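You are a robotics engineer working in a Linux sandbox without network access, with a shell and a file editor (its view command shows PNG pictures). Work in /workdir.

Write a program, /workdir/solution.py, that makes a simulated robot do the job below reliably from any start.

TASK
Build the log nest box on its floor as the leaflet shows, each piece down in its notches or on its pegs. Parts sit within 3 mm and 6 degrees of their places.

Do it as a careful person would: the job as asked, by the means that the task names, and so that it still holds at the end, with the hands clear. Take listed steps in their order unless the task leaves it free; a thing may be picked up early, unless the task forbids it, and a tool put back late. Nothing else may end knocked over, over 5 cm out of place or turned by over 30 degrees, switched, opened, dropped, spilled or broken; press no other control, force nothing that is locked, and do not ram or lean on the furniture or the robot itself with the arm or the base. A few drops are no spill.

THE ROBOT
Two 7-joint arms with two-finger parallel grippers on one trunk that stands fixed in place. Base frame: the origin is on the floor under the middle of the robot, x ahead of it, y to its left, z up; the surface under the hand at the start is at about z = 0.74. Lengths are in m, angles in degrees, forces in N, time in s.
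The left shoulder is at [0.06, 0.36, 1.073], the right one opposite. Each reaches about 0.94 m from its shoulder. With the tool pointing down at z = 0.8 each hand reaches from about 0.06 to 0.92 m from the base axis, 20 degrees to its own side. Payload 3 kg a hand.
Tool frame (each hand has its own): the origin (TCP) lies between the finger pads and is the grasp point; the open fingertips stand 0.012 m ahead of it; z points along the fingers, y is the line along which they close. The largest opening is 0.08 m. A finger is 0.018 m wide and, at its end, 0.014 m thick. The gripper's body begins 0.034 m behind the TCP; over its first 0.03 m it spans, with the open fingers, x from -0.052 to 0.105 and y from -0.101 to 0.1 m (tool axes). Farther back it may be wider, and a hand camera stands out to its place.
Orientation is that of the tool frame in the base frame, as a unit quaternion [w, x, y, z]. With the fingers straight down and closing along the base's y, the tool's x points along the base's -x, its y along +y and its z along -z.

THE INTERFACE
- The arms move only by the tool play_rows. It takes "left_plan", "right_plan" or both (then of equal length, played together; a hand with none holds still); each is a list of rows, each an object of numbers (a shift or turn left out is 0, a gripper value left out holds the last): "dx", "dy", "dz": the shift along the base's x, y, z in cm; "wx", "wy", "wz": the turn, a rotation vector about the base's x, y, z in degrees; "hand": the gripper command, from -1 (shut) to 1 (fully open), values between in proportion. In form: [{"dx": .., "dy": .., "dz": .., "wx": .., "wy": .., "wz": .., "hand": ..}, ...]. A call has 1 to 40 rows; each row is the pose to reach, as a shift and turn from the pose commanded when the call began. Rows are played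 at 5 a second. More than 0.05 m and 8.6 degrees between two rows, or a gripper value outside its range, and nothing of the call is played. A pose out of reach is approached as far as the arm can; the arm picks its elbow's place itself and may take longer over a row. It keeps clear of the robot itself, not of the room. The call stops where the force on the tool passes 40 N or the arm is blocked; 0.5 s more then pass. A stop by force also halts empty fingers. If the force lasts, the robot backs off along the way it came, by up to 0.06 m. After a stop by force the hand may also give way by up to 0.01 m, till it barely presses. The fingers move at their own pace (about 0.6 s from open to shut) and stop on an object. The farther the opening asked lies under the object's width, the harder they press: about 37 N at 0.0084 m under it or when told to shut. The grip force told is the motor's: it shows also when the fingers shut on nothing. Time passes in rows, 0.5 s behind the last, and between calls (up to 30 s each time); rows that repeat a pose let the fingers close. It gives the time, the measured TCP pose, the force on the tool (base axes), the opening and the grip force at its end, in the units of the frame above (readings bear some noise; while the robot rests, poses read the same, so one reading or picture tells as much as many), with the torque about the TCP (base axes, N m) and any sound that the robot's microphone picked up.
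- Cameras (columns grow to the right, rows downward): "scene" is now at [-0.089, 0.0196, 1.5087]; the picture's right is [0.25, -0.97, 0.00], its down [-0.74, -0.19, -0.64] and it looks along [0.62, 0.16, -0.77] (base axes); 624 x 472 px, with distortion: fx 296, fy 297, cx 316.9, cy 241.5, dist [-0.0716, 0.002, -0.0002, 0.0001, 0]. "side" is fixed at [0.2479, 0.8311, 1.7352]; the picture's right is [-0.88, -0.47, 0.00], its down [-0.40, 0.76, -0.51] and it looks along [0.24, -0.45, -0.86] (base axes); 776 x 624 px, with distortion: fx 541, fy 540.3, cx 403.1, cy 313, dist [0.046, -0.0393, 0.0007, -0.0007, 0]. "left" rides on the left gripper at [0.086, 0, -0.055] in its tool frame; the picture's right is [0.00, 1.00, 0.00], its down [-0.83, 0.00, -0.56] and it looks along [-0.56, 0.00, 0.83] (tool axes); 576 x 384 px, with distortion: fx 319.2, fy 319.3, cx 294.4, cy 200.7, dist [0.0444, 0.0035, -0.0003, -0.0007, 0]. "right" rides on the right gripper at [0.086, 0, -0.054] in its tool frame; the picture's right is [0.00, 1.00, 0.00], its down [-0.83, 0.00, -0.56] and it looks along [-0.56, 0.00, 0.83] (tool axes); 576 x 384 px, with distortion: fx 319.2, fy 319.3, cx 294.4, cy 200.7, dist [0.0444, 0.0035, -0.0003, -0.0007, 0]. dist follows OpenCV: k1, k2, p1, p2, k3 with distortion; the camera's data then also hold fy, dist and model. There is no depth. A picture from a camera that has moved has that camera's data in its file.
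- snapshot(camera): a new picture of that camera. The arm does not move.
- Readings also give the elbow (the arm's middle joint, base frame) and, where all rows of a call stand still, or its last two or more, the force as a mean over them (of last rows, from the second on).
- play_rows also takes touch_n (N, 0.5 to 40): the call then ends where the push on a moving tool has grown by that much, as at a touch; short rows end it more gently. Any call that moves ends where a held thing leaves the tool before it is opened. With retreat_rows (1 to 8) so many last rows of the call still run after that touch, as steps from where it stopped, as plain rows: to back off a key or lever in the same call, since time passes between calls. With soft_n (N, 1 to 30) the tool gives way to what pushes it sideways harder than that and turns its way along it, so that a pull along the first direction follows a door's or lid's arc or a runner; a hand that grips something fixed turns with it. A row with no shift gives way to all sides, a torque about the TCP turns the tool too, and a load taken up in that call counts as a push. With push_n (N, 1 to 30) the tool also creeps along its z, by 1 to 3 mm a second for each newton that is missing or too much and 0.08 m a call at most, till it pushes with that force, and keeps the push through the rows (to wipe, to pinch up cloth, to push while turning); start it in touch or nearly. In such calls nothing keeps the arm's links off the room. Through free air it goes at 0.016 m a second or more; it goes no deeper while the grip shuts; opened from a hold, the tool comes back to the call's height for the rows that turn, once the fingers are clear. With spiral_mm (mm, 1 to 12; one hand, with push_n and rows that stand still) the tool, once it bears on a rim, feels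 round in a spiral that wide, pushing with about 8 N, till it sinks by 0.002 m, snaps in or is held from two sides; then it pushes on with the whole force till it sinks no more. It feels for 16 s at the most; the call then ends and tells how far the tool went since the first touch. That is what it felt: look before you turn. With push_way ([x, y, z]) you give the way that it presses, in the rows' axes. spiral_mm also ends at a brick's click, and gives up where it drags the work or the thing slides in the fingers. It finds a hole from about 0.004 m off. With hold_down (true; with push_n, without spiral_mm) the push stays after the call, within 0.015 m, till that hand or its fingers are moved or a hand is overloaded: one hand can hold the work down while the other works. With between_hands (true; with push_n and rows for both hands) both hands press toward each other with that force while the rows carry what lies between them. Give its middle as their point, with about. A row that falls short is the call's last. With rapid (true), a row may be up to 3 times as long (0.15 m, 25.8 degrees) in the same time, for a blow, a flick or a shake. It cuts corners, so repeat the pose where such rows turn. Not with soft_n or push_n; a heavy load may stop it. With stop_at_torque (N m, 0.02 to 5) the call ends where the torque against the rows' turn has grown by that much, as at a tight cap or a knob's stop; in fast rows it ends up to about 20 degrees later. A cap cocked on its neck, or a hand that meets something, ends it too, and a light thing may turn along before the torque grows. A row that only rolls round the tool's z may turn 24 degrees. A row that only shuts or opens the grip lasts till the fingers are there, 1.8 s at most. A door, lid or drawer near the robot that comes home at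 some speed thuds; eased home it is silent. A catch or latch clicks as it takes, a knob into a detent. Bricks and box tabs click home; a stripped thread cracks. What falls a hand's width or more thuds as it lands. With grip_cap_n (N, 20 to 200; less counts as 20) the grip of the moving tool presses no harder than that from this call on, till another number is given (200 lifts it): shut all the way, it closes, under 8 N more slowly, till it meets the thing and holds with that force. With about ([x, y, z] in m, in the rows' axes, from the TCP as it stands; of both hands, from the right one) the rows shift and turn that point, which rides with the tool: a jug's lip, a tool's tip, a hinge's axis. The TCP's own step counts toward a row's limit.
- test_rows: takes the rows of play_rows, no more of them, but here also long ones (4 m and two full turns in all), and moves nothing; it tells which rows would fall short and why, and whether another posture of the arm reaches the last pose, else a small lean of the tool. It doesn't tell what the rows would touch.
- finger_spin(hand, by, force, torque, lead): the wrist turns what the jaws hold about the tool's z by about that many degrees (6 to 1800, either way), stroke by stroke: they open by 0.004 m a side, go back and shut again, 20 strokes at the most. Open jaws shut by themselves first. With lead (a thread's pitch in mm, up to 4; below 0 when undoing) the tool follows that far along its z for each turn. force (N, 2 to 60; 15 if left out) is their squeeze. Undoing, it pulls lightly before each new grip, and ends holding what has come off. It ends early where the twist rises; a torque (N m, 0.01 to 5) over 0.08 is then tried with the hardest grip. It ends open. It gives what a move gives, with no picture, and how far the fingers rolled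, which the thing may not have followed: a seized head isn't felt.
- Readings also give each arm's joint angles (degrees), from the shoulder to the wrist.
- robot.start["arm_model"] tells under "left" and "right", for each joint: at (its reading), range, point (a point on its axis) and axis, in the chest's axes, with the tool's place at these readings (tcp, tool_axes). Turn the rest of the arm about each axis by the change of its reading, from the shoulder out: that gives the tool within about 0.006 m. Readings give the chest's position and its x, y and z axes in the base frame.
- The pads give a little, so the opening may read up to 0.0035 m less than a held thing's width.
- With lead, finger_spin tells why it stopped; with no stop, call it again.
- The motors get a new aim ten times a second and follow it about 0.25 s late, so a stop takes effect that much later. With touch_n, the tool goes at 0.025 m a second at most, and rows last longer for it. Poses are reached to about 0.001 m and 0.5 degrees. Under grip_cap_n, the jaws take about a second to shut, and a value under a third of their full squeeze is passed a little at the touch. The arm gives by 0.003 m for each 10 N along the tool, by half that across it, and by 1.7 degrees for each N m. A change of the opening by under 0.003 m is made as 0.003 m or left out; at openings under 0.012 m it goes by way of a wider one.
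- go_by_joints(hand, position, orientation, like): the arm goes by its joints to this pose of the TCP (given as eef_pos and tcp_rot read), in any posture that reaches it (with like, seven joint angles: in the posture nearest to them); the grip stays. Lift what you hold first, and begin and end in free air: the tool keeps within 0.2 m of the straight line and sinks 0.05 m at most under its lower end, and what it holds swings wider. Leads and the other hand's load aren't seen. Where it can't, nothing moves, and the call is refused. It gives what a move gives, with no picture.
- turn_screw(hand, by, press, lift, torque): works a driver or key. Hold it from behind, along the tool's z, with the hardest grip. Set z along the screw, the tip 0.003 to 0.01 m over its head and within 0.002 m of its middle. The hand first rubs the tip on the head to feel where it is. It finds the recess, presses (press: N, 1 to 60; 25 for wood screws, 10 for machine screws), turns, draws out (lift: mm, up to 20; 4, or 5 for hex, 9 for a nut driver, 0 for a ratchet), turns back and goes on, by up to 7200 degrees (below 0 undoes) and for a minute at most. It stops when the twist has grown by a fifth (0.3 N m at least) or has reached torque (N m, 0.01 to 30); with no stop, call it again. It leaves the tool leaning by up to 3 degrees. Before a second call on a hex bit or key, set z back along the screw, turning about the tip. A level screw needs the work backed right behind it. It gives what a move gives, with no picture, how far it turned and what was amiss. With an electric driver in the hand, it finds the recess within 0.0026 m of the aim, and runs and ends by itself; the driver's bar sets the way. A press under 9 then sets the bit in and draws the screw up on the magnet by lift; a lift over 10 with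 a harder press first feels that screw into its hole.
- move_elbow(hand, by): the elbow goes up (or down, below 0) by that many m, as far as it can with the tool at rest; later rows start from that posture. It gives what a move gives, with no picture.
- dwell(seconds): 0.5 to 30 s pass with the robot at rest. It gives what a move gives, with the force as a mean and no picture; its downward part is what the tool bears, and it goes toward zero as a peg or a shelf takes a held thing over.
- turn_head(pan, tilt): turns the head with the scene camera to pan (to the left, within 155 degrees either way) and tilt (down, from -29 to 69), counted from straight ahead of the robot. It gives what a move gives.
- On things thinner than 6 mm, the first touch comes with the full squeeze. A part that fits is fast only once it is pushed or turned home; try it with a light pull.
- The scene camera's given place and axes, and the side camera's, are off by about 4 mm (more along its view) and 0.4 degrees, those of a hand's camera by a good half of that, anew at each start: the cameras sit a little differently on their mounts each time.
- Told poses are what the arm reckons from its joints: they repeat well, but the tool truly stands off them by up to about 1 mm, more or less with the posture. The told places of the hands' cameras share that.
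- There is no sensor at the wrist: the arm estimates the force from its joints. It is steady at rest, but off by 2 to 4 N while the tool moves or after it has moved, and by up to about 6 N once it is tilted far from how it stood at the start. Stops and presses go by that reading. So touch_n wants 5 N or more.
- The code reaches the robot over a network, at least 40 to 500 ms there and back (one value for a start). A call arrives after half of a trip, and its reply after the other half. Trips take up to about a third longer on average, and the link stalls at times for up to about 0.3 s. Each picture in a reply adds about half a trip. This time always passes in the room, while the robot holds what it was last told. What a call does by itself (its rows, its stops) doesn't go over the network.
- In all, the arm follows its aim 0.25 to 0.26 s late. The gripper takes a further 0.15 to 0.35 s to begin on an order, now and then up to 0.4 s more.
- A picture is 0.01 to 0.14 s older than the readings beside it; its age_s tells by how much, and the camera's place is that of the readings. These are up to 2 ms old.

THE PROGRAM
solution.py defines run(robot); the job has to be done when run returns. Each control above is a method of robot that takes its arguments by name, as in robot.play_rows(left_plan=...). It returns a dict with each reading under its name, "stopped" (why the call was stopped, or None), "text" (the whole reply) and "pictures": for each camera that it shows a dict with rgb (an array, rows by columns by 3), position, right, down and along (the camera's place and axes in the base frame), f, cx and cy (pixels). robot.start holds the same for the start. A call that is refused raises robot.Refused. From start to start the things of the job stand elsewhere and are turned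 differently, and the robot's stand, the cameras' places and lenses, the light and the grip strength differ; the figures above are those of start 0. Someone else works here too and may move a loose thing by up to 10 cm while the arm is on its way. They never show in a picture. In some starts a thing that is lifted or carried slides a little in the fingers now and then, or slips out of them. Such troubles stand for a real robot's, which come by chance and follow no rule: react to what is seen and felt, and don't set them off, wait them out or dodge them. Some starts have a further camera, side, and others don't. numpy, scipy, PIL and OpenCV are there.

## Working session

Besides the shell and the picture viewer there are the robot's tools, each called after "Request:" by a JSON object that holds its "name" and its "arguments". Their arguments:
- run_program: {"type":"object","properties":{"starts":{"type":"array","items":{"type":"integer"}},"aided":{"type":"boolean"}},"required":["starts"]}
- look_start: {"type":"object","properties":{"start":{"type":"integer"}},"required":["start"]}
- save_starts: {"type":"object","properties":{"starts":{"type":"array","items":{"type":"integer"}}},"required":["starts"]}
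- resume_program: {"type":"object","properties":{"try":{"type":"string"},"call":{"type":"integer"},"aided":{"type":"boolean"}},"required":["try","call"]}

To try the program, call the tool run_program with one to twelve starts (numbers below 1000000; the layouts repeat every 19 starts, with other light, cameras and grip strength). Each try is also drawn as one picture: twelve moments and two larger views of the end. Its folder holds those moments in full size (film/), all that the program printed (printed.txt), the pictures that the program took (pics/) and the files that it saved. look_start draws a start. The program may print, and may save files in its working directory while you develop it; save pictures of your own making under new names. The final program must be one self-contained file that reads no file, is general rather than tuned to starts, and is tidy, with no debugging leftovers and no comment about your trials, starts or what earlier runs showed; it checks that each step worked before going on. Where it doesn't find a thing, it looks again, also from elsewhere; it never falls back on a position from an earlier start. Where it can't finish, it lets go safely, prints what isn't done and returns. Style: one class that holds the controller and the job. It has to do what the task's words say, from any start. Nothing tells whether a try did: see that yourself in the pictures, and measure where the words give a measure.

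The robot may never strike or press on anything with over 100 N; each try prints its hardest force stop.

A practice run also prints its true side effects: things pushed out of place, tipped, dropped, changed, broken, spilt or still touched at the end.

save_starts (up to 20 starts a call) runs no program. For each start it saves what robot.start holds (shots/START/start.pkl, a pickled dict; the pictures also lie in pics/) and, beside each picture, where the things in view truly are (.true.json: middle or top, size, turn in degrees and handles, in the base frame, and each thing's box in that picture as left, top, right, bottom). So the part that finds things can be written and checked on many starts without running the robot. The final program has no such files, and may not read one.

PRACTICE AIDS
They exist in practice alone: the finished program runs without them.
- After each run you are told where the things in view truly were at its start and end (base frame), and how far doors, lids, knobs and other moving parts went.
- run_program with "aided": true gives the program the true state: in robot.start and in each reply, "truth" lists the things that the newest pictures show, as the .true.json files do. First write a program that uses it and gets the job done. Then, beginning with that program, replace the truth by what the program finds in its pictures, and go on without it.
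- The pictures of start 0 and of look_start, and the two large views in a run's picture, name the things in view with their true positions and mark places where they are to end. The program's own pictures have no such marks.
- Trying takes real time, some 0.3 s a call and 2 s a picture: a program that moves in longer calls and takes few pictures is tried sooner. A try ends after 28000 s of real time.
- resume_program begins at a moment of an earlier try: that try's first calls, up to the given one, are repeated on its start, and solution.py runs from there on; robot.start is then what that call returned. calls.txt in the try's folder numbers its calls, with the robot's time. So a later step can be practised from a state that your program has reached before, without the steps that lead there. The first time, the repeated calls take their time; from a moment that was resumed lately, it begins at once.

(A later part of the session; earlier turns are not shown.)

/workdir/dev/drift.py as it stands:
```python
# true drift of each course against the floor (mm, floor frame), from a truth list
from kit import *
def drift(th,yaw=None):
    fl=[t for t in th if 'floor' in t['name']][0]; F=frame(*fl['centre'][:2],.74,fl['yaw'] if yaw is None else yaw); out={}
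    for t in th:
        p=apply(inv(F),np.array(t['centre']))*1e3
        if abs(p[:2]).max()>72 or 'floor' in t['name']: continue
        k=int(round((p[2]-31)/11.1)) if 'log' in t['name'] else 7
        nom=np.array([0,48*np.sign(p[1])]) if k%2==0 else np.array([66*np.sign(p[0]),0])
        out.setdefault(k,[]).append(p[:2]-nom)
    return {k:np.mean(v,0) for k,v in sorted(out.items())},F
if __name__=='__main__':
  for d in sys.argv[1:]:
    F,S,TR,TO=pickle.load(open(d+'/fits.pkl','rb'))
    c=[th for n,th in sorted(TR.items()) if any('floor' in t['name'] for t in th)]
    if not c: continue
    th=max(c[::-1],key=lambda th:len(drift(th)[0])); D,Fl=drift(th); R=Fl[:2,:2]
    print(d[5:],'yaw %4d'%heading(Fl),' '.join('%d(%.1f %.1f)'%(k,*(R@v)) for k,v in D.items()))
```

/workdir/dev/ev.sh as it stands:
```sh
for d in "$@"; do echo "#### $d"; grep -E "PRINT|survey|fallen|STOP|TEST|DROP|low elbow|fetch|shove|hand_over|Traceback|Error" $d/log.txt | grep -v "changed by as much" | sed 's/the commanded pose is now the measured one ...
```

Request:
{"name": "run_program", "arguments": {"starts": [75,65,67,63,64,66,68,69,71,72]}}

```text
start 75: the program ran to its end; ended at 1348 s after 647 calls; force stops 0; side effects: none; picture: runs/034_start75/film.png
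truly, at the start (base frame, m): nest box floor middle [0.568, 0.19, 0.755], turned 168.0 degrees; long notched log middle [0.435, 0.414, 0.751], turned -95.0 degrees; long notched log middle [0.494, 0.45, 0.751], turned -89.0 degrees; short notched log middle [0.438, -0.011, 0.751], turned -86.0 degrees; short notched log middle [0.512, -0.016, 0.751], turned -89.0 degrees; long notched log middle [0.543, 0.416, 0.751], turned -93.0 degrees; long notched log middle [0.592, 0.416, 0.751], turned -90.0 degrees; short notched log middle [0.589, -0.279, 0.751], turned 0.0 degrees; short notched log middle [0.809, -0.061, 0.751], turned -87.0 degrees; long notched log middle [0.64, 0.422, 0.751], turned -86.0 degrees; long notched log middle [0.69, 0.427, 0.751], turned -93.0 degrees; short notched log middle [0.629, -0.1, 0.751], turned 86.0 degrees; short notched log middle [0.702, -0.03, 0.751], turned -83.0 degrees; long notched log middle [0.74, 0.435, 0.751], turned -90.0 degrees; long notched log middle [0.871, 0.445, 0.751], turned 94.0 degrees; holed gable middle [0.523, -0.167, 0.771], turned 128.0 degrees
truly, at the end (base frame, m): nest box floor middle [0.568, 0.19, 0.755], turned 168.0 degrees; long notched log middle [0.578, 0.237, 0.771], turned 168.0 degrees; long notched log middle [0.558, 0.143, 0.793], turned 168.0 degrees; short notched log middle [0.504, 0.204, 0.782], turned -102.0 degrees; short notched log middle [0.633, 0.177, 0.782], turned -102.0 degrees; long notched log middle [0.578, 0.237, 0.793], turned -12.0 degrees; long notched log middle [0.559, 0.143, 0.771], turned 168.0 degrees; short notched log middle [0.504, 0.204, 0.804], turned -102.0 degrees; short notched log middle [0.504, 0.203, 0.827], turned 78.0 degrees; long notched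 log middle [0.578, 0.237, 0.815], turned -12.0 degrees; long notched log middle [0.559, 0.143, 0.815], turned 168.0 degrees; short notched log middle [0.633, 0.176, 0.827], turned 78.0 degrees; short notched log middle [0.633, 0.177, 0.804], turned -102.0 degrees; long notched log middle [0.579, 0.236, 0.838], turned 168.0 degrees; long notched log middle [0.559, 0.142, 0.838], turned 168.0 degrees; holed gable middle [0.633, 0.175, 0.869], turned -12.0 degrees
[60] Piece 2: the long log left the fingers.
[215] Piece 8: the short log left the fingers.
[343] Piece 12: the short log does not lie as expected.
[445] Piece 14: a roof is no longer where it was.
[479] Piece 14: a roof is no longer where it was.
[647] The nest box is built.
built 20 real 1473

start 65: the program ran to its end; ended at 882 s after 452 calls; force stops 0; side effects: none; picture: runs/034_start65/film.png
truly, at the start (base frame, m): nest box floor middle [0.597, 0.281, 0.755], turned -174.0 degrees; long notched log middle [0.425, 0.551, 0.751], turned -81.0 degrees; long notched log middle [0.497, 0.534, 0.751], turned -90.0 degrees; short notched log middle [0.425, 0.168, 0.751], turned 79.0 degrees; short notched log middle [0.531, 0.073, 0.751], turned -77.0 degrees; long notched log middle [0.535, 0.535, 0.751], turned -90.0 degrees; long notched log middle [0.628, 0.496, 0.751], turned -88.0 degrees; short notched log middle [0.715, -0.156, 0.751], turned -29.0 degrees; short notched log middle [0.592, 0.077, 0.751], turned -90.0 degrees; long notched log middle [0.754, 0.706, 0.751], turned 84.0 degrees; long notched log middle [0.696, 0.55, 0.751], turned -85.0 degrees; short notched log middle [0.637, 0.067, 0.751], turned -88.0 degrees; short notched log middle [0.707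, 0.088, 0.751], turned -83.0 degrees; long notched log middle [0.605, 0.706, 0.751], turned -9.0 degrees; long notched log middle [0.876, 0.629, 0.751], turned 98.0 degrees; holed gable middle [0.531, -0.073, 0.771], turned -61.0 degrees
truly, at the end (base frame, m): nest box floor middle [0.597, 0.281, 0.755], turned -174.0 degrees; long notched log middle [0.593, 0.328, 0.793], turned -174.0 degrees; long notched log middle [0.593, 0.328, 0.815], turned -174.0 degrees; short notched log middle [0.532, 0.273, 0.782], turned 96.0 degrees; short notched log middle [0.663, 0.288, 0.782], turned -84.0 degrees; long notched log middle [0.603, 0.233, 0.838], turned -174.0 degrees; long notched log middle [0.602, 0.233, 0.771], turned -174.0 degrees; short notched log middle [0.663, 0.287, 0.827], turned -84.0 degrees; short notched log middle [0.532, 0.274, 0.827], turned -84.0 degrees; long notched log middle [0.603, 0.233, 0.815], turned 6.0 degrees; long notched log middle [0.603, 0.233, 0.793], turned -174.0 degrees; short notched log middle [0.663, 0.287, 0.804], turned -84.0 degrees; short notched log middle [0.532, 0.273, 0.804], turned -84.0 degrees; long notched log middle [0.592, 0.328, 0.771], turned 6.0 degrees; long notched log middle [0.593, 0.328, 0.838], turned 6.0 degrees; holed gable middle [0.664, 0.287, 0.869], turned -174.0 degrees
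[390] Piece 20: the chimney does not go down.
[452] The nest box is built.
built 20 real 994

start 67: the program ran to its end; ended at 1045 s after 437 calls; force stops 1, the hardest at 40 N; side effects: none; picture: runs/034_start67/film.png
truly, at the start (base frame, m): nest box floor middle [0.579, 0.116, 0.755], turned 177.0 degrees; long notched log middle [0.425, 0.164, 0.751], turned -85.0 degrees; long notched log middle [0.477, 0.32, 0.751], turned -86.0 degrees; short notched log middle [0.407, -0.132, 0.751], turned -90.0 degrees; short notched log middle [0.49, -0.129, 0.751], turned -85.0 degrees; long notched log middle [0.534, 0.323, 0.751], turned -85.0 degrees; long notched log middle [0.585, 0.335, 0.751], turned -90.0 degrees; short notched log middle [0.538, -0.069, 0.751], turned -91.0 degrees; short notched log middle [0.587, -0.099, 0.751], turned -90.0 degrees; long notched log middle [0.627, 0.372, 0.751], turned -89.0 degrees; long notched log middle [0.679, 0.365, 0.751], turned -96.0 degrees; short notched log middle [0.629, -0.129, 0.751], turned -91.0 degrees; short notched log middle [0.704, -0.152, 0.751], turned -92.0 degrees; long notched log middle [0.734, 0.304, 0.751], turned -88.0 degrees; long notched log middle [0.814, 0.354, 0.751], turned -104.0 degrees; holed gable middle [0.526, -0.361, 0.771], turned -169.0 degrees
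truly, at the end (base frame, m): nest box floor middle [0.579, 0.116, 0.755], turned 177.0 degrees; long notched log middle [0.582, 0.164, 0.771], turned -3.0 degrees; long notched log middle [0.576, 0.068, 0.771], turned -3.0 degrees; short notched log middle [0.645, 0.112, 0.782], turned -93.0 degrees; short notched log middle [0.645, 0.113, 0.804], turned -93.0 degrees; long notched log middle [0.582, 0.164, 0.793], turned -3.0 degrees; long notched log middle [0.577, 0.068, 0.815], turned 177.0 degrees; short notched log middle [0.514, 0.119, 0.782], turned -93.0 degrees; short notched log middle [0.645, 0.113, 0.827], turned -93.0 degrees; long notched log middle [0.582, 0.164, 0.838], turned -3.0 degrees; long notched log middle [0.582, 0.164, 0.815], turned -3.0 degrees; short notched log middle [0.514, 0.12, 0.827], turned 87.0 degrees; short notched log middle [0.513, 0.119, 0.804], turned -93.0 degrees; long notched log middle [0.577, 0.068, 0.793], turned -3.0 degrees; long notched log middle [0.577, 0.068, 0.838], turned 177.0 degrees; holed gable middle [0.645, 0.112, 0.869], turned -3.0 degrees
[216] Piece 12: the short log does not lie as expected.
[437] The nest box is built.
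built 20 real 1086

start 63: the program ran to its end; ended at 1000 s after 414 calls; force stops 0; side effects: none; picture: runs/034_start63/film.png
truly, at the start (base frame, m): nest box floor middle [0.531, 0.176, 0.755], turned -175.0 degrees; long notched log middle [0.423, 0.381, 0.751], turned -83.0 degrees; long notched log middle [0.483, 0.388, 0.751], turned -85.0 degrees; short notched log middle [0.481, -0.032, 0.751], turned -82.0 degrees; short notched log middle [0.51, -0.327, 0.751], turned -21.0 degrees; long notched log middle [0.531, 0.4, 0.751], turned -90.0 degrees; long notched log middle [0.591, 0.395, 0.751], turned -91.0 degrees; short notched log middle [0.539, -0.043, 0.751], turned -94.0 degrees; short notched log middle [0.593, -0.055, 0.751], turned -93.0 degrees; long notched log middle [0.635, 0.385, 0.751], turned -90.0 degrees; long notched log middle [0.686, 0.364, 0.751], turned 95.0 degrees; short notched log middle [0.641, -0.026, 0.751], turned -88.0 degrees; short notched log middle [0.689, -0.063, 0.751], turned -93.0 degrees; long notched log middle [0.635, 0.535, 0.751], turned -179.0 degrees; long notched log middle [0.798, 0.39, 0.751], turned 58.0 degrees; holed gable middle [0.596, -0.171, 0.771], turned -89.0 degrees
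truly, at the end (base frame, m): nest box floor middle [0.531, 0.176, 0.755], turned -175.0 degrees; long notched log middle [0.536, 0.128, 0.771], turned 5.0 degrees; long notched log middle [0.527, 0.224, 0.793], turned 5.0 degrees; short notched log middle [0.597, 0.181, 0.782], turned -85.0 degrees; short notched log middle [0.597, 0.182, 0.827], turned -85.0 degrees; long notched log middle [0.535, 0.128, 0.815], turned -175.0 degrees; long notched log middle [0.528, 0.224, 0.838], turned 5.0 degrees; short notched log middle [0.466, 0.17, 0.782], turned -85.0 degrees; short notched log middle [0.466, 0.17, 0.804], turned -85.0 degrees; long notched log middle [0.536, 0.128, 0.838], turned -175.0 degrees; long notched log middle [0.528, 0.224, 0.815], turned 5.0 degrees; short notched log middle [0.597, 0.182, 0.804], turned -85.0 degrees; short notched log middle [0.466, 0.17, 0.827], turned -85.0 degrees; long notched log middle [0.527, 0.223, 0.771], turned -175.0 degrees; long notched log middle [0.536, 0.128, 0.793], turned 5.0 degrees; holed gable middle [0.597, 0.181, 0.869], turned -175.0 degrees
[73] Piece 3: the short log left the fingers.
[414] The nest box is built.
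built 20 real 1021

start 64: the program ran to its end; ended at 989 s after 417 calls; force stops 0; side effects: none; picture: runs/034_start64/film.png
truly, at the start (base frame, m): nest box floor middle [0.404, 0.238, 0.755], turned 91.0 degrees; long notched log middle [0.262, 0.513, 0.751], turned -91.0 degrees; long notched log middle [0.321, 0.486, 0.751], turned -91.0 degrees; short notched log middle [0.263, 0.102, 0.751], turned 102.0 degrees; short notched log middle [0.318, 0.022, 0.751], turned -91.0 degrees; long notched log middle [0.368, 0.477, 0.751], turned -92.0 degrees; long notched log middle [0.436, 0.498, 0.751], turned -91.0 degrees; short notched log middle [0.395, -0.267, 0.751], turned 3.0 degrees; short notched log middle [0.41, 0.023, 0.751], turned -63.0 degrees; long notched log middle [0.483, 0.507, 0.751], turned -86.0 degrees; long notched log middle [0.531, 0.424, 0.751], turned -91.0 degrees; short notched log middle [0.485, 0.035, 0.751], turned -90.0 degrees; short notched log middle [0.535, 0.035, 0.751], turned -90.0 degrees; long notched log middle [0.591, 0.466, 0.751], turned -78.0 degrees; long notched log middle [0.682, 0.452, 0.751], turned 84.0 degrees; holed gable middle [0.66, -0.174, 0.771], turned -91.0 degrees
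truly, at the end (base frame, m): nest box floor middle [0.404, 0.238, 0.755], turned 91.0 degrees; long notched log middle [0.452, 0.239, 0.838], turned -89.0 degrees; long notched log middle [0.356, 0.237, 0.815], turned 91.0 degrees; short notched log middle [0.403, 0.304, 0.827], turned 1.0 degrees; short notched log middle [0.405, 0.172, 0.827], turned -179.0 degrees; long notched log middle [0.452, 0.24, 0.815], turned -89.0 degrees; long notched log middle [0.453, 0.239, 0.793], turned 91.0 degrees; short notched log middle [0.403, 0.304, 0.804], turned 1.0 degrees; short notched log middle [0.406, 0.172, 0.782], turned 1.0 degrees; long notched log middle [0.357, 0.237, 0.793], turned 91.0 degrees; long notched log middle [0.452, 0.239, 0.771], turned 91.0 degrees; short notched log middle [0.403, 0.304, 0.782], turned 1.0 degrees; short notched log middle [0.406, 0.172, 0.804], turned 1.0 degrees; long notched log middle [0.356, 0.237, 0.771], turned -89.0 degrees; long notched log middle [0.356, 0.238, 0.838], turned -89.0 degrees; holed gable middle [0.403, 0.305, 0.869], turned -89.0 degrees
[43] Piece 1: the left hand met something.
[417] The nest box is built.
built 20 real 1038

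start 66: the program ran to its end; ended at 875 s after 375 calls; force stops 0; side effects: none; picture: runs/034_start66/film.png
truly, at the start (base frame, m): nest box floor middle [0.5, 0.134, 0.755], turned -169.0 degrees; long notched log middle [0.373, 0.391, 0.751], turned -84.0 degrees; long notched log middle [0.438, 0.349, 0.751], turned -95.0 degrees; short notched log middle [0.359, -0.166, 0.751], turned 101.0 degrees; short notched log middle [0.495, -0.216, 0.751], turned 175.0 degrees; long notched log middle [0.513, 0.394, 0.751], turned -102.0 degrees; long notched log middle [0.788, 0.367, 0.751], turned -86.0 degrees; short notched log middle [0.456, -0.058, 0.751], turned -62.0 degrees; short notched log middle [0.544, -0.062, 0.751], turned -88.0 degrees; long notched log middle [0.587, 0.382, 0.751], turned -94.0 degrees; long notched log middle [0.639, 0.389, 0.751], turned -91.0 degrees; short notched log middle [0.585, -0.065, 0.751], turned -90.0 degrees; short notched log middle [0.644, -0.066, 0.751], turned -101.0 degrees; long notched log middle [0.68, 0.371, 0.751], turned -89.0 degrees; long notched log middle [0.732, 0.402, 0.751], turned -93.0 degrees; holed gable middle [0.54, -0.269, 0.771], turned -92.0 degrees
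truly, at the end (base frame, m): nest box floor middle [0.5, 0.134, 0.755], turned -169.0 degrees; long notched log middle [0.509, 0.087, 0.815], turned -169.0 degrees; long notched log middle [0.509, 0.087, 0.771], turned 11.0 degrees; short notched log middle [0.565, 0.146, 0.782], turned 101.0 degrees; short notched log middle [0.565, 0.147, 0.827], turned -79.0 degrees; long notched log middle [0.491, 0.181, 0.771], turned -169.0 degrees; long notched log middle [0.492, 0.182, 0.838], turned 11.0 degrees; short notched log middle [0.436, 0.122, 0.782], turned -79.0 degrees; short notched log middle [0.436, 0.122, 0.827], turned -79.0 degrees; long notched log middle [0.509, 0.087, 0.793], turned -169.0 degrees; long notched log middle [0.51, 0.087, 0.838], turned -169.0 degrees; short notched log middle [0.566, 0.147, 0.804], turned -79.0 degrees; short notched log middle [0.436, 0.123, 0.804], turned -79.0 degrees; long notched log middle [0.492, 0.182, 0.815], turned -169.0 degrees; long notched log middle [0.492, 0.182, 0.793], turned -169.0 degrees; holed gable middle [0.566, 0.147, 0.869], turned 11.0 degrees
[375] The nest box is built.
built 20 real 923

start 68: the program ran to its end; ended at 1178 s after 479 calls; force stops 0; side effects: none; picture: runs/034_start68/film.png
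truly, at the start (base frame, m): nest box floor middle [0.423, 0.147, 0.755], turned 92.0 degrees; long notched log middle [0.321, 0.393, 0.751], turned -92.0 degrees; long notched log middle [0.379, 0.401, 0.751], turned -84.0 degrees; short notched log middle [0.343, -0.06, 0.751], turned -90.0 degrees; short notched log middle [0.398, -0.077, 0.751], turned -90.0 degrees; long notched log middle [0.436, 0.423, 0.751], turned -84.0 degrees; long notched log middle [0.488, 0.396, 0.751], turned -93.0 degrees; short notched log middle [0.464, -0.074, 0.751], turned -89.0 degrees; short notched log middle [0.297, -0.032, 0.751], turned -92.0 degrees; long notched log middle [0.541, 0.401, 0.751], turned -92.0 degrees; long notched log middle [0.593, 0.414, 0.751], turned -89.0 degrees; short notched log middle [0.79, -0.111, 0.751], turned 84.0 degrees; short notched log middle [0.452, -0.369, 0.751], turned 55.0 degrees; long notched log middle [0.647, 0.402, 0.751], turned -99.0 degrees; long notched log middle [0.752, 0.491, 0.751], turned 90.0 degrees; holed gable middle [0.528, -0.137, 0.771], turned -180.0 degrees
truly, at the end (base frame, m): nest box floor middle [0.423, 0.147, 0.755], turned 92.0 degrees; long notched log middle [0.471, 0.149, 0.838], turned -88.0 degrees; long notched log middle [0.375, 0.145, 0.815], turned 92.0 degrees; short notched log middle [0.421, 0.213, 0.804], turned -178.0 degrees; short notched log middle [0.426, 0.081, 0.782], turned 2.0 degrees; long notched log middle [0.471, 0.148, 0.815], turned 92.0 degrees; long notched log middle [0.375, 0.145, 0.793], turned 92.0 degrees; short notched log middle [0.421, 0.212, 0.782], turned 2.0 degrees; short notched log middle [0.425, 0.081, 0.804], turned 2.0 degrees; long notched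 log middle [0.471, 0.148, 0.771], turned 92.0 degrees; long notched log middle [0.375, 0.145, 0.771], turned -88.0 degrees; short notched log middle [0.426, 0.081, 0.827], turned 2.0 degrees; short notched log middle [0.421, 0.213, 0.827], turned 2.0 degrees; long notched log middle [0.471, 0.148, 0.793], turned 92.0 degrees; long notched log middle [0.375, 0.145, 0.838], turned 92.0 degrees; holed gable middle [0.421, 0.213, 0.869], turned -88.0 degrees
[43] Piece 1: the left hand met something.
[172] Piece 7: the short log left the fingers.
[479] The nest box is built.
built 20 real 1177

start 69: the program ran to its end; ended at 1028 s after 458 calls; force stops 0; side effects: none; picture: runs/034_start69/film.png
truly, at the start (base frame, m): nest box floor middle [0.474, 0.168, 0.755], turned -179.0 degrees; long notched log middle [0.338, 0.372, 0.751], turned -91.0 degrees; long notched log middle [0.391, 0.416, 0.751], turned -94.0 degrees; short notched log middle [0.326, 0.006, 0.751], turned -92.0 degrees; short notched log middle [0.391, -0.011, 0.751], turned -94.0 degrees; long notched log middle [0.445, 0.437, 0.751], turned -90.0 degrees; long notched log middle [0.49, 0.418, 0.751], turned -90.0 degrees; short notched log middle [0.435, -0.015, 0.751], turned -90.0 degrees; short notched log middle [0.485, -0.011, 0.751], turned -95.0 degrees; long notched log middle [0.537, 0.45, 0.751], turned -85.0 degrees; long notched log middle [0.594, 0.445, 0.751], turned -88.0 degrees; short notched log middle [0.665, -0.047, 0.751], turned 61.0 degrees; short notched log middle [0.557, -0.011, 0.751], turned -85.0 degrees; long notched log middle [0.64, 0.384, 0.751], turned -88.0 degrees; long notched log middle [0.693, 0.416, 0.751], turned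 -94.0 degrees; holed gable middle [0.383, -0.287, 0.771], turned 46.0 degrees
truly, at the end (base frame, m): nest box floor middle [0.474, 0.168, 0.755], turned -179.0 degrees; long notched log middle [0.473, 0.216, 0.771], turned -179.0 degrees; long notched log middle [0.475, 0.12, 0.771], turned 1.0 degrees; short notched log middle [0.54, 0.17, 0.782], turned -89.0 degrees; short notched log middle [0.54, 0.17, 0.827], turned -89.0 degrees; long notched log middle [0.475, 0.12, 0.815], turned 1.0 degrees; long notched log middle [0.473, 0.216, 0.793], turned -179.0 degrees; short notched log middle [0.408, 0.167, 0.827], turned -89.0 degrees; short notched log middle [0.408, 0.167, 0.804], turned -89.0 degrees; long notched log middle [0.475, 0.12, 0.793], turned -179.0 degrees; long notched log middle [0.475, 0.12, 0.838], turned -179.0 degrees; short notched log middle [0.54, 0.169, 0.804], turned 91.0 degrees; short notched log middle [0.408, 0.167, 0.782], turned -89.0 degrees; long notched log middle [0.473, 0.216, 0.815], turned -179.0 degrees; long notched log middle [0.473, 0.216, 0.838], turned 1.0 degrees; holed gable middle [0.408, 0.167, 0.869], turned 1.0 degrees
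[171] Piece 9: the long log left the fingers.
[209] Piece 9: the long log left the fingers.
[458] The nest box is built.
built 20 real 1081

start 71: the program ran to its end; ended at 1012 s after 471 calls; force stops 0; side effects: none; picture: runs/034_start71/film.png
truly, at the start (base frame, m): nest box floor middle [0.352, 0.156, 0.755], turned 77.0 degrees; long notched log middle [0.277, 0.41, 0.751], turned -97.0 degrees; long notched log middle [0.335, 0.387, 0.751], turned -85.0 degrees; short notched log middle [0.281, -0.104, 0.751], turned 79.0 degrees; short notched log middle [0.335, -0.065, 0.751], turned -90.0 degrees; long notched log middle [0.385, 0.385, 0.751], turned -90.0 degrees; long notched log middle [0.435, 0.385, 0.751], turned -90.0 degrees; short notched log middle [0.382, -0.061, 0.751], turned -88.0 degrees; short notched log middle [0.446, -0.092, 0.751], turned -89.0 degrees; long notched log middle [0.479, 0.394, 0.751], turned -91.0 degrees; long notched log middle [0.533, 0.375, 0.751], turned -87.0 degrees; short notched log middle [0.485, -0.065, 0.751], turned -90.0 degrees; short notched log middle [0.531, -0.074, 0.751], turned -93.0 degrees; long notched log middle [0.578, 0.42, 0.751], turned -92.0 degrees; long notched log middle [0.763, 0.439, 0.751], turned -37.0 degrees; holed gable middle [0.573, -0.227, 0.771], turned -100.0 degrees
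truly, at the end (base frame, m): nest box floor middle [0.352, 0.156, 0.755], turned 77.0 degrees; long notched log middle [0.399, 0.146, 0.771], turned -103.0 degrees; long notched log middle [0.305, 0.166, 0.771], turned -103.0 degrees; short notched log middle [0.338, 0.092, 0.782], turned 168.0 degrees; short notched log middle [0.337, 0.092, 0.804], turned -12.0 degrees; long notched log middle [0.399, 0.146, 0.793], turned -102.0 degrees; long notched log middle [0.398, 0.146, 0.838], turned -103.0 degrees; short notched log middle [0.366, 0.221, 0.782], turned -12.0 degrees; short notched log middle [0.366, 0.221, 0.827], turned -13.0 degrees; long notched log middle [0.305, 0.167, 0.815], turned -103.0 degrees; long notched log middle [0.398, 0.146, 0.815], turned 77.0 degrees; short notched log middle [0.337, 0.092, 0.827], turned -13.0 degrees; short notched log middle [0.366, 0.221, 0.804], turned 168.0 degrees; long notched log middle [0.305, 0.167, 0.793], turned -103.0 degrees; long notched log middle [0.305, 0.167, 0.838], turned -103.0 degrees; holed gable middle [0.366, 0.221, 0.869], turned -103.0 degrees
[255] Piece 14: the long log left the fingers.
[400] Piece 19: the roof left the fingers.
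[471] The nest box is built.
built 20 real 1094

start 72: the program ran to its end; ended at 851 s after 405 calls; force stops 0; side effects: none; picture: runs/034_start72/film.png
truly, at the start (base frame, m): nest box floor middle [0.506, 0.141, 0.755], turned 162.0 degrees; long notched log middle [0.373, 0.386, 0.751], turned -91.0 degrees; long notched log middle [0.428, 0.386, 0.751], turned -93.0 degrees; short notched log middle [0.381, -0.075, 0.751], turned -85.0 degrees; short notched log middle [0.438, -0.075, 0.751], turned -88.0 degrees; long notched log middle [0.482, 0.366, 0.751], turned -87.0 degrees; long notched log middle [0.542, 0.388, 0.751], turned -91.0 degrees; short notched log middle [0.485, -0.065, 0.751], turned -90.0 degrees; short notched log middle [0.549, -0.077, 0.751], turned -90.0 degrees; long notched log middle [0.589, 0.41, 0.751], turned -90.0 degrees; long notched log middle [0.633, 0.398, 0.751], turned -89.0 degrees; short notched log middle [0.661, -0.32, 0.751], turned 76.0 degrees; short notched log middle [0.624, -0.074, 0.751], turned -112.0 degrees; long notched log middle [0.677, 0.365, 0.751], turned -87.0 degrees; long notched log middle [0.844, 0.347, 0.751], turned -165.0 degrees; holed gable middle [0.458, -0.222, 0.771], turned -108.0 degrees
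truly, at the end (base frame, m): nest box floor middle [0.506, 0.141, 0.755], turned 162.0 degrees; long notched log middle [0.491, 0.096, 0.793], turned -18.0 degrees; long notched log middle [0.491, 0.096, 0.771], turned -18.0 degrees; short notched log middle [0.568, 0.121, 0.804], turned -108.0 degrees; short notched log middle [0.568, 0.121, 0.827], turned -108.0 degrees; long notched log middle [0.521, 0.187, 0.771], turned 162.0 degrees; long notched log middle [0.521, 0.187, 0.793], turned 162.0 degrees; short notched log middle [0.443, 0.162, 0.804], turned -108.0 degrees; short notched log middle [0.569, 0.121, 0.782], turned -108.0 degrees; long notched log middle [0.52, 0.187, 0.838], turned 162.0 degrees; long notched log middle [0.491, 0.095, 0.815], turned 162.0 degrees; short notched log middle [0.443, 0.162, 0.827], turned 72.0 degrees; short notched log middle [0.443, 0.162, 0.782], turned -108.0 degrees; long notched log middle [0.521, 0.187, 0.815], turned 162.0 degrees; long notched log middle [0.491, 0.096, 0.838], turned 162.0 degrees; holed gable middle [0.443, 0.162, 0.869], turned -18.0 degrees
[87] Piece 4: the right fingers did not close on their part.
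[405] The nest box is built.
built 20 real 958
```

```bash
cd /workdir && cat dev/ends.py | head -20 && python3 dev/ends.py runs/034_start* && python3 dev/t25.py runs/034_start* 2>&1 | cut -c1-260
```

```text
# the program's own last close picture of each run, with the model drawn at the nominal places
from kit import *
ims=[]
for d in sys.argv[1:]:
    fs=sorted(glob.glob(d+'/pics/*.png'),key=lambda f:int(os.path.basename(f).split('_')[0]))
    a=cv2.resize(np.array(Image.open(fs[-1]).convert('RGB')),(576,384)); b=np.array(Image.open(sorted(glob.glob(d+'/film/*.png'))[-1]).convert('RGB'))
    b=cv2.resize(b,(int(b.shape[1]*384/b.shape[0]),384)); b=cv2.resize(b,(512,384))
    im=np.hstack([a,b]); cv2.putText(im,d.split('/')[-1],(8,22),0,.7,(255,255,255),2); ims.append(im)
tile(ims,2,'v/a.png',.85)
runs/034_start63 4 views; floor yaw 5 floor agr 0.85 270
   long log  [0.3 0.2 0.2] |0.4| ang 0.1 tilt 0.1 agr 0.63 27
   long log  [ 0.5 -0.6  0.3] |0.9| ang 0.2 tilt 0.1 agr 0.86 21
   gable     [ 0.5 -0.6 -1.9] |2.0| ang 0.4 tilt 0.3 agr 0.74 175
   gable     [ 0.2 -0.4 -0.9] |1.0| ang 0.3 tilt 0.3 agr 0.74 161
   ridge     [ 0.3 -0.3 -0. ] |0.4| ang 1.3 tilt 1.3 agr 0.91 587
   roof      [-0.5 -0.8 -0.1] |0.9| ang 0.1 tilt 0.1 agr 0.82 900
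   roof      [ 0.3 -0.1  0.1] |0.3| ang 0.2 tilt 0.1 agr 0.79 1023
   chimney   [ 0.8 -0.3 -0.2] |0.8| ang 0.2 tilt 0.1 agr 0.91 157
runs/034_start64 4 views; floor yaw 91 floor agr 0.94 181
   long log  [ 0.6  0.2 -0.1] |0.6| ang 0.0 tilt 0.0 agr 0.53 12
   long log  [ 1.1 -0.1 -0. ] |1.1| ang 0.3 tilt 0.0 agr 0.46 3
   gable     [ 0.8  0.4 -0.2] |0.9| ang 0.6 tilt 0.3 agr 0.73 147
   gable     [ 0.5 -0.3 -1.1] |1.2| ang 0.8 tilt 0.3 agr 0.65 145
   ridge     [ 0.9 -0.1  0.2] |0.9| ang 0.4 tilt 0.1 agr 0.82 576
   roof      [ 0.7 -0.1  0.2] |0.7| ang 0.4 tilt 0.3 agr 0.82 874
   roof      [ 2.   0.2 -0.4] |2.0| ang 0.7 tilt 0.7 agr 0.81 980
   chimney   [ 0.2 -0.2  0.1] |0.4| ang 0.6 tilt 0.6 agr 0.85 159
runs/034_start65 4 views; floor yaw 6 floor agr 0.88 267
   long log  [ 0.7  0.1 -0.2] |0.8| ang 0.1 tilt 0.0 agr 0.88 44
   long log  [ 0.1 -0.6 -0.2] |0.7| ang 0.2 tilt 0.1 agr 0.90 25
   gable     [ 0.2 -0.8 -1.9] |2.0| ang 0.5 tilt 0.5 agr 0.76 171
   gable     [ 0.4 -0.7 -0.9] |1.2| ang 0.5 tilt 0.5 agr 0.74 155
   ridge     [ 0.1 -0.8 -0.2] |0.8| ang 0.8 tilt 0.8 agr 0.86 556
   roof      [ 0.2 -0.9  0.1] |1.0| ang 0.2 tilt 0.2 agr 0.83 884
   roof      [ 1.3 -0.3  0. ] |1.3| ang 0.1 tilt 0.1 agr 0.80 974
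   chimney   [ 0.3 -1.1 -0.4] |1.2| ang 0.1 tilt 0.0 agr 0.93 154
runs/034_start66 4 views; floor yaw 11 floor agr 0.77 323
   long log  [ 0.9  1.1 -0.5] |1.5| ang 0.1 tilt 0.1 agr 0.80 49
   long log  [-0.1  0.1 -0.5] |0.5| ang 0.3 tilt 0.0 agr 0.69 22
   gable     [ 0.3 -0.5 -1.5] |1.7| ang 1.3 tilt 1.2 agr 0.80 171
   gable     [ 0.7 -0.2 -1.1] |1.3| ang 1.1 tilt 1.1 agr 0.67 161
   ridge     [ 0.4 -0.2 -0.2] |0.5| ang 1.0 tilt 0.9 agr 0.90 581
   roof      [ 0.6 -0.3 -0.4] |0.8| ang 0.3 tilt 0.1 agr 0.86 879
   roof      [ 0.6  0.4 -0.1] |0.8| ang 0.2 tilt 0.2 agr 0.82 1016
   chimney   [ 1.  -0.5 -0.8] |1.4| ang 0.5 tilt 0.5 agr 0.90 149
runs/034_start67 4 views; floor yaw 177 floor agr 0.93 249
   long log  [-0.6  0.5  0.5] |0.9| ang 0.2 tilt 0.2 agr 0.79 19
   long log  [-0.5  0.2  0.3] |0.6| ang 0.5 tilt 0.0 agr 0.68 28
   gable     [-0.3  0.3 -1.5] |1.5| ang 0.8 tilt 0.8 agr 0.64 146
   gable     [ 0.1  0.3 -2.4] |2.4| ang 0.5 tilt 0.4 agr 0.80 160
   ridge     [0.4 0.6 0. ] |0.7| ang 1.3 tilt 1.3 agr 0.84 571
   roof      [-0.1 -0.   0.2] |0.2| ang 0.1 tilt 0.1 agr 0.83 1012
   roof      [0.1 0.6 0. ] |0.6| ang 0.3 tilt 0.3 agr 0.80 897
   chimney   [ 0.6  0.8 -0.3] |1.0| ang 0.3 tilt 0.3 agr 0.96 156
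runs/034_start68 4 views; floor yaw 92 floor agr 0.77 223
   long log  [ 0.3 -0.4  0.2] |0.6| ang 0.3 tilt 0.3 agr 0.44 15
   long log  [-1.  -0.5  0.4] |1.2| ang 0.2 tilt 0.1 agr 0.67 5
   gable     [ 0.4 -0.7 -0.6] |1.0| ang 0.5 tilt 0.5 agr 0.59 133
   gable     [ 0.2  0.1 -0.3] |0.3| ang 0.5 tilt 0.5 agr 0.58 156
   ridge     [ 0.7 -0.3  0.3] |0.8| ang 0.3 tilt 0.2 agr 0.78 576
   roof      [ 0.6 -0.7  0. ] |0.9| ang 0.3 tilt 0.3 agr 0.85 876
   roof      [ 0.6 -0.3  0. ] |0.7| ang 0.2 tilt 0.2 agr 0.78 971
   chimney   [-0.1 -0.5 -0.4] |0.7| ang 0.3 tilt 0.3 agr 0.86 148
runs/034_start69 4 views; floor yaw 1 floor agr 0.88 279
   long log  [0.3 0.7 0.4] |0.9| ang 0.1 tilt 0.1 agr 0.66 32
   long log  [-0.1  0.5  0.5] |0.7| ang 0.1 tilt 0.1 agr 0.77 25
   gable     [-0.   0.3 -1.3] |1.4| ang 0.4 tilt 0.4 agr 0.64 159
   gable     [ 0.1  1.  -1.3] |1.6| ang 1.2 tilt 1.2 agr 0.64 144
   ridge     [-0.   0.2 -0.1] |0.2| ang 1.3 tilt 1.3 agr 0.86 576
   roof      [-0.   0.2 -0.2] |0.2| ang 0.2 tilt 0.2 agr 0.84 879
   roof      [0.5 0.7 0. ] |0.8| ang 0.2 tilt 0.1 agr 0.84 1004
   chimney   [ 0.2  0.  -0.2] |0.3| ang 0.1 tilt 0.1 agr 0.95 156
runs/034_start71 4 views; floor yaw 77 floor agr 0.98 183
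   long log  [-0.8  0.4  0.2] |0.9| ang 0.2 tilt 0.1 agr 0.76 13
   long log  [-1.9  0.4  0.5] |2.0| ang 0.2 tilt 0.1 agr 0.88 3
   gable     [ 0.3  0.6 -0.3] |0.7| ang 0.3 tilt 0.2 agr 0.86 144
   gable     [-0.2  0.7 -0.2] |0.7| ang 0.4 tilt 0.4 agr 0.79 158
   ridge     [-0.   0.5  0.2] |0.6| ang 0.5 tilt 0.5 agr 0.90 570
   roof      [-0.5  0.1  0.1] |0.6| ang 0.3 tilt 0.3 agr 0.87 864
   roof      [-1.   0.7  0.1] |1.2| ang 0.4 tilt 0.3 agr 0.84 975
   chimney   [-0.2  1.  -0.1] |1.0| ang 0.1 tilt 0.1 agr 0.94 155
runs/034_start72 4 views; floor yaw 162 floor agr 0.87 294
   long log  [-0.   0.   0.1] |0.1| ang 0.4 tilt 0.2 agr 0.63 25
   long log  [-0.2  1.1  0.8] |1.4| ang 0.6 tilt 0.3 agr 0.80 27
   gable     [-0.4  0.7 -1.2] |1.5| ang 0.5 tilt 0.5 agr 0.76 155
   gable     [-0.   0.3 -2.1] |2.1| ang 0.9 tilt 0.9 agr 0.76 171
   ridge     [0.2 0.2 0.1] |0.3| ang 0.9 tilt 0.9 agr 0.88 587
   roof      [-0.9  0.2  0.1] |1.0| ang 0.3 tilt 0.3 agr 0.77 1022
   roof      [-0.   0.8 -0.3] |0.9| ang 0.4 tilt 0.4 agr 0.82 930
   chimney   [ 0.3  0.3 -0.3] |0.5| ang 0.4 tilt 0.4 agr 0.86 155
runs/034_start75 4 views; floor yaw 168 floor agr 0.85 266
   long log  [-0.8  0.7 -0. ] |1.0| ang 0.1 tilt 0.1 agr 0.66 25
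   long log  [-0.2  2.   1.4] |2.5| ang 0.6 tilt 0.1 agr 0.89 51
   gable     [-0.8  1.4 -0.6] |1.7| ang 0.4 tilt 0.3 agr 0.77 153
   gable     [-0.7  0.5 -1.9] |2.1| ang 0.4 tilt 0.2 agr 0.74 170
   ridge     [-0.5  0.5 -0. ] |0.7| ang 0.5 tilt 0.2 agr 0.87 577
   roof      [-1.7  0.4  0.4] |1.8| ang 0.3 tilt 0.1 agr 0.77 1003
   roof      [-0.3  0.9 -0.2] |0.9| ang 0.7 tilt 0.7 agr 0.82 918
   chimney   [-0.5  0.3 -0.1] |0.6| ang 0.4 tilt 0.1 agr 0.89 155
```

View /workdir/v/a.png

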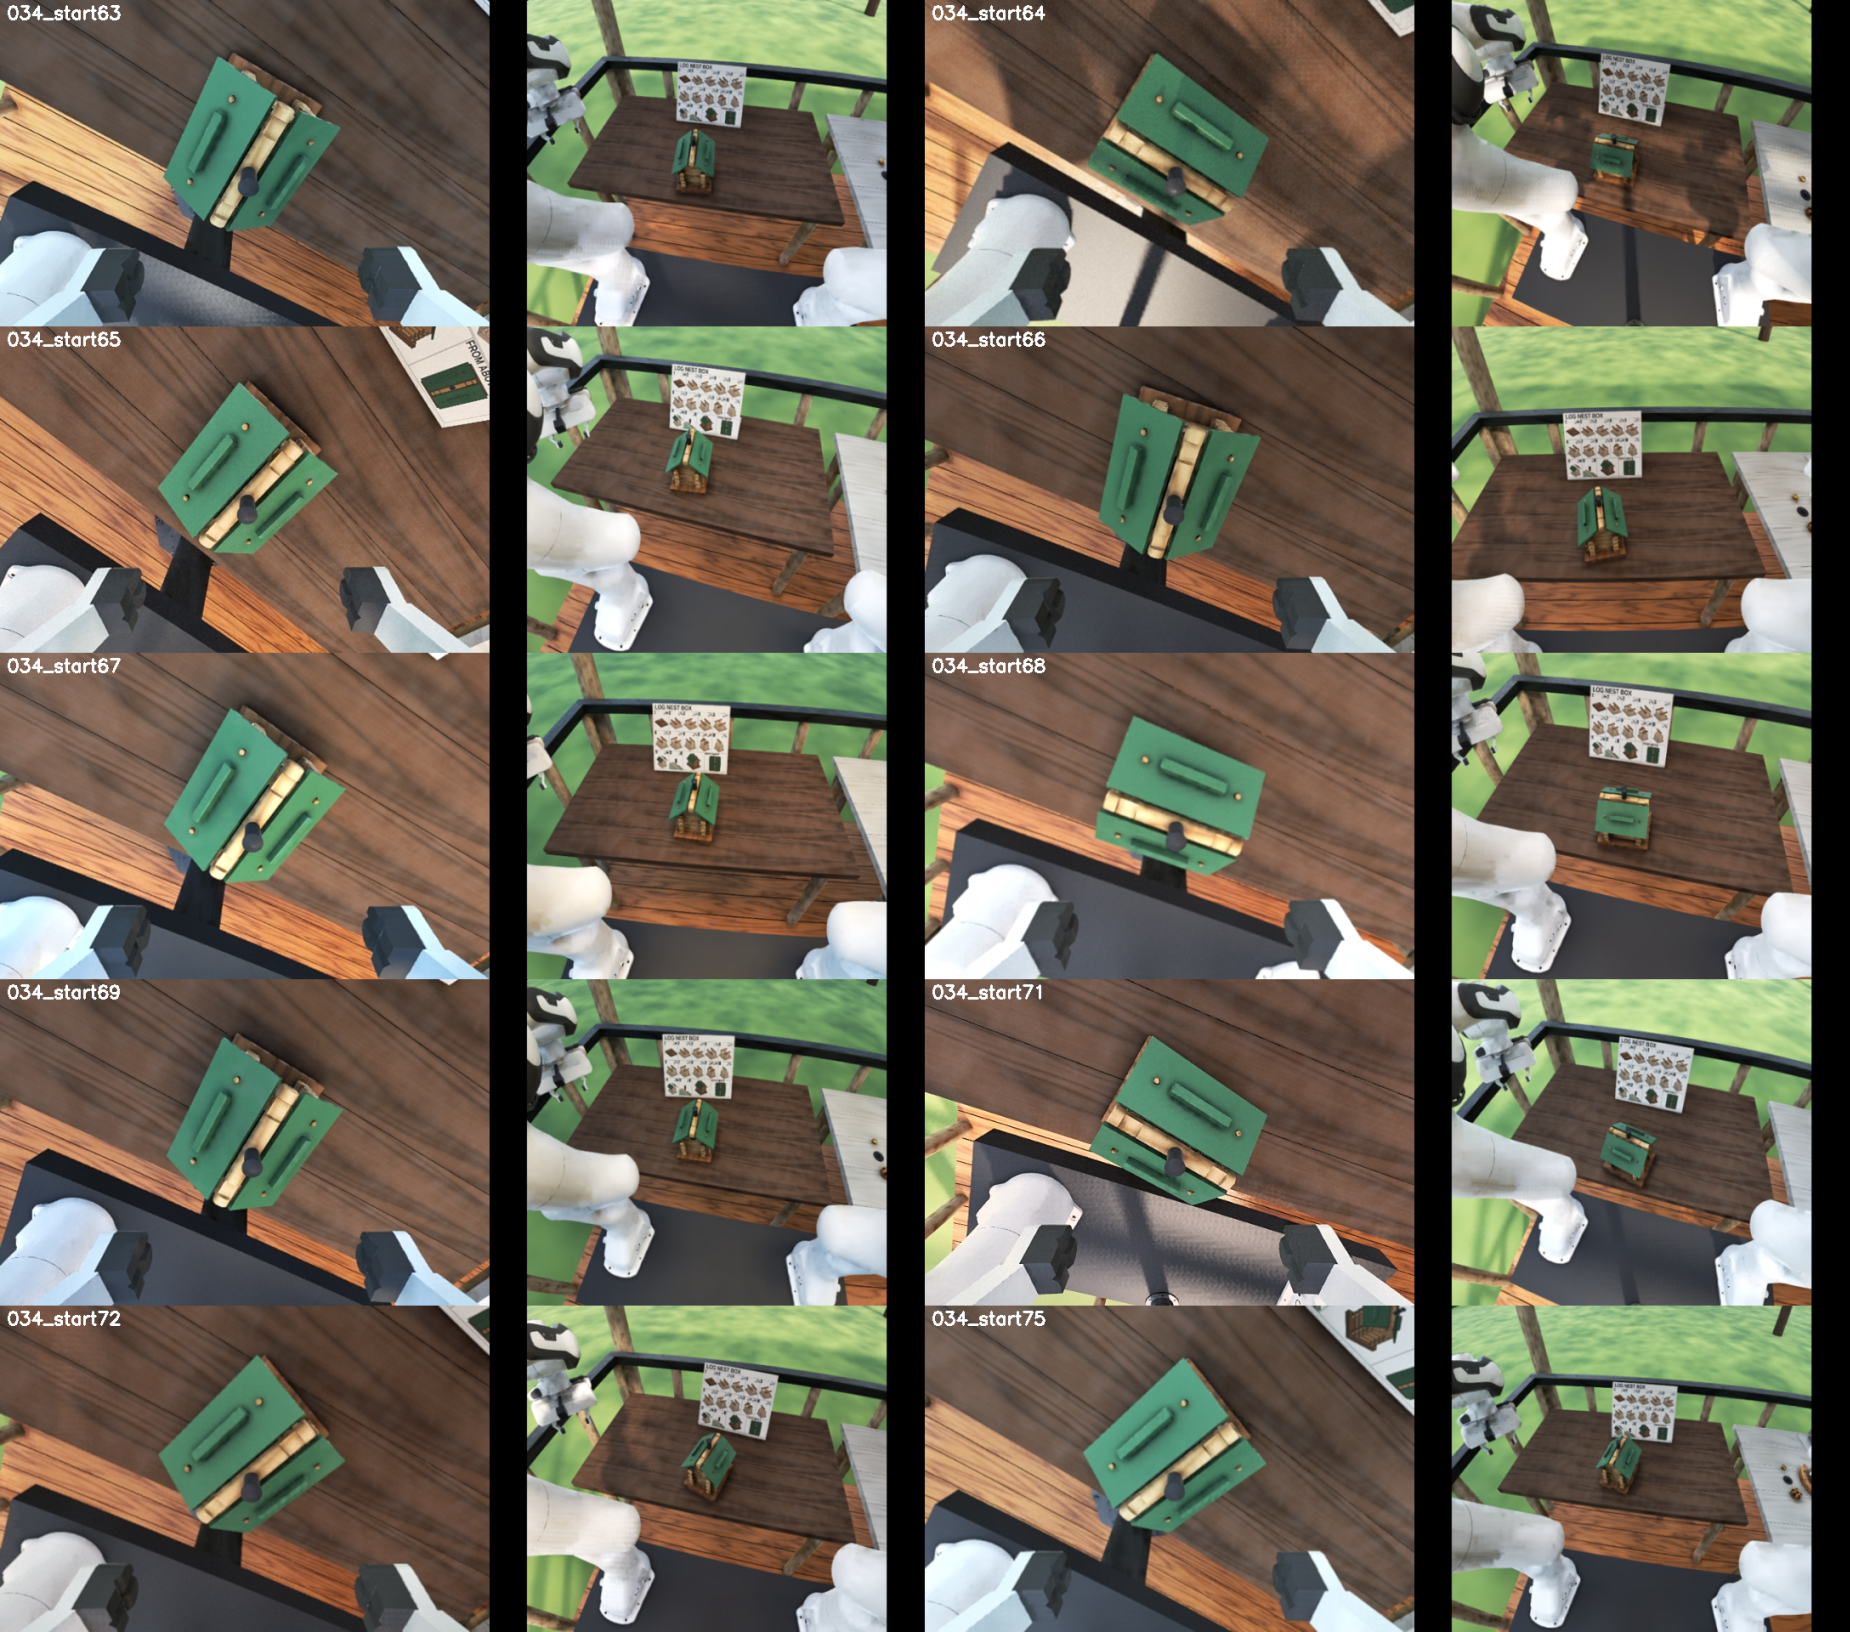

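```bash
cd /workdir && wc -l < /tmp/mcA.txt; grep FAILED /tmp/mcA.txt | cut -c1-330; bash dev/ev.sh runs/034_start{75,65,67} | cut -c1-170
```

```text
62
77 FAILED at 17 17 t39 FAIL found no ridge that a hand can get at [(7, 'long log 669.2 528.3 751.0 y89.4'), (13, 'ridge 942.4 -57.6 751.0 y147.6')]
#### runs/034_start75
[39 84s] survey house 0 [0.83 0.83 0.83 0.86] 21s
[60 131s] STOP left stopped in row 9 (left hand): the held thing left the tool; [0.5767, 0.25, 0.8453] [0.4, 0.8, -0.1] 0.0 {}
[60 131s] PRINT Piece 2: the long log left the fingers.
[89 168s] survey house 1 [0.76 0.82 0.83 0.83] 56s
[89 168s] fallen long log [591.1 337.3 768.6 0.4 1.3 31.4] askew 0.88
[91 201s] == step 2 fetch left long log [0.591 0.337] -> [0.744 0.596] cost 2.8 open 38 grip [-18. 0. 4.5 0. 0. 0. ] 1s
[148 316s] == step 5 fetch left roof [0.762 0.215] -> [0.792 0.62 ] cost 5.6 open 30 grip [-15. 0. 19.5 0. 0. 0. ] 1s
[215 456s] STOP right stopped in row 8 (right hand): the held thing left the tool; [0.5841, -0.281, 0.8466] [0.3, -2.2, -0.3] 0.0 {}
[215 456s] PRINT Piece 8: the short log left the fingers.
[247 497s] survey house 7 [0.76 0.83 0.85 0.87] 16s
[247 497s] fallen short log [ 591.2 -191.4 750.8 89.9 4.8 4.8] lying 0.89
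[248 497s] == step 8 hand_over right short log [ 0.591 -0.191] -> [0.46 0. ] cost 4.9 open 38 grip [-3.3 -6.1 0. 89.6 -9.4 -9.4] 0s
[337 710s] == step 12 shove right short log [ 0.808 -0.063] -> [ 0.812 -0.122] cost -28.3 open 0 grip [-20. -2.2 25.8 -22. -22. -88. ] 8s
[343 726s] PRINT Piece 12: the short log does not lie as expected.
[373 766s] survey house 11 [0.74 0.78 0.86 0.86] 22s
[374 766s] == step 12 fetch right gable [ 0.73 -0.267] -> [ 0.72 -0.34] cost 2.0 open 38 grip [ 0. 0. 51. 0. 0. 0.] 1s
[387 814s] == step 12 fetch right short log [ 0.812 -0.114] -> [ 0.6 -0.052] cost 10.9 open 38 grip [25.8 0. 7.4 0. 32. 0. ] 2s
[433 909s] == step 14 fetch left long log [0.871 0.444] -> [0.768 0.404] cost 18.9 open 32 grip [-18. -1.6 7.5 12. 0. 0. ] 1s
[445 936s] PRINT Piece 14: a roof is no longer where it was.
[474 974s] survey house 13 [0.76 0.84 0.85 0.86] 12s
[479 995s] PRINT Piece 14: a roof is no longer where it was.
[508 1034s] survey house 13 [0.85 0.86 0.87 0.87] 26s
[508 1034s] fallen roof [792.9 620.3 744.5 1.5 1.2 -0.1] askew 0.87
[510 1063s] == step 14 fetch left roof [0.793 0.62 ] -> [0.672 0.5 ] cost 3.1 open 30 grip [-15. 0. 19.5 0. 0. 0. ] 1s
[647 1348s] PRINT The nest box is built.
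#### runs/034_start65
[39 82s] survey house 0 [0.8 0.84 0.85 0.86] 20s
[176 352s] == step 10 fetch left long log [0.498 0.536] -> [0.696 0.5 ] cost 21.9 open 29 grip [-18. 2.6 9. -16. 0. 0. ] 2s
[258 514s] == step 14 fetch left long log [0.877 0.631] -> [0.768 0.572] cost 30.4 open 29 grip [-85. 3.9 10.7 -20. 0. 0. ] 1s
[390 771s] PRINT Piece 20: the chimney does not go down.
[428 826s] survey house 19 [0.94] 9s
[452 882s] PRINT The nest box is built.
#### runs/034_start67
[39 94s] survey house 0 [0.78 0.79 0.8 0.83] 22s
[216 520s] PRINT Piece 12: the short log does not lie as expected.
[247 568s] survey house 11 [0.82 0.85 0.85 0.86] 13s
[247 568s] fallen short log [ 627.6 -130. 751.3 74.4 60.6 60.6] lying 0.85
[248 568s] == step 12 hand_over right short log [ 0.628 -0.13 ] -> [0.46 0. ] cost 3.9 open 38 grip [-24. 4.5 0. -90. 0. 0. ] 1s
[352 840s] STOP right stopped in row 2 (right hand): the force on the tool passed its limit at 40 N ; [0.79, -0.3653, 0.7916] [0.4, 1.1, 0.1] 0.0216 {}
[437 1045s] PRINT The nest box is built.
```

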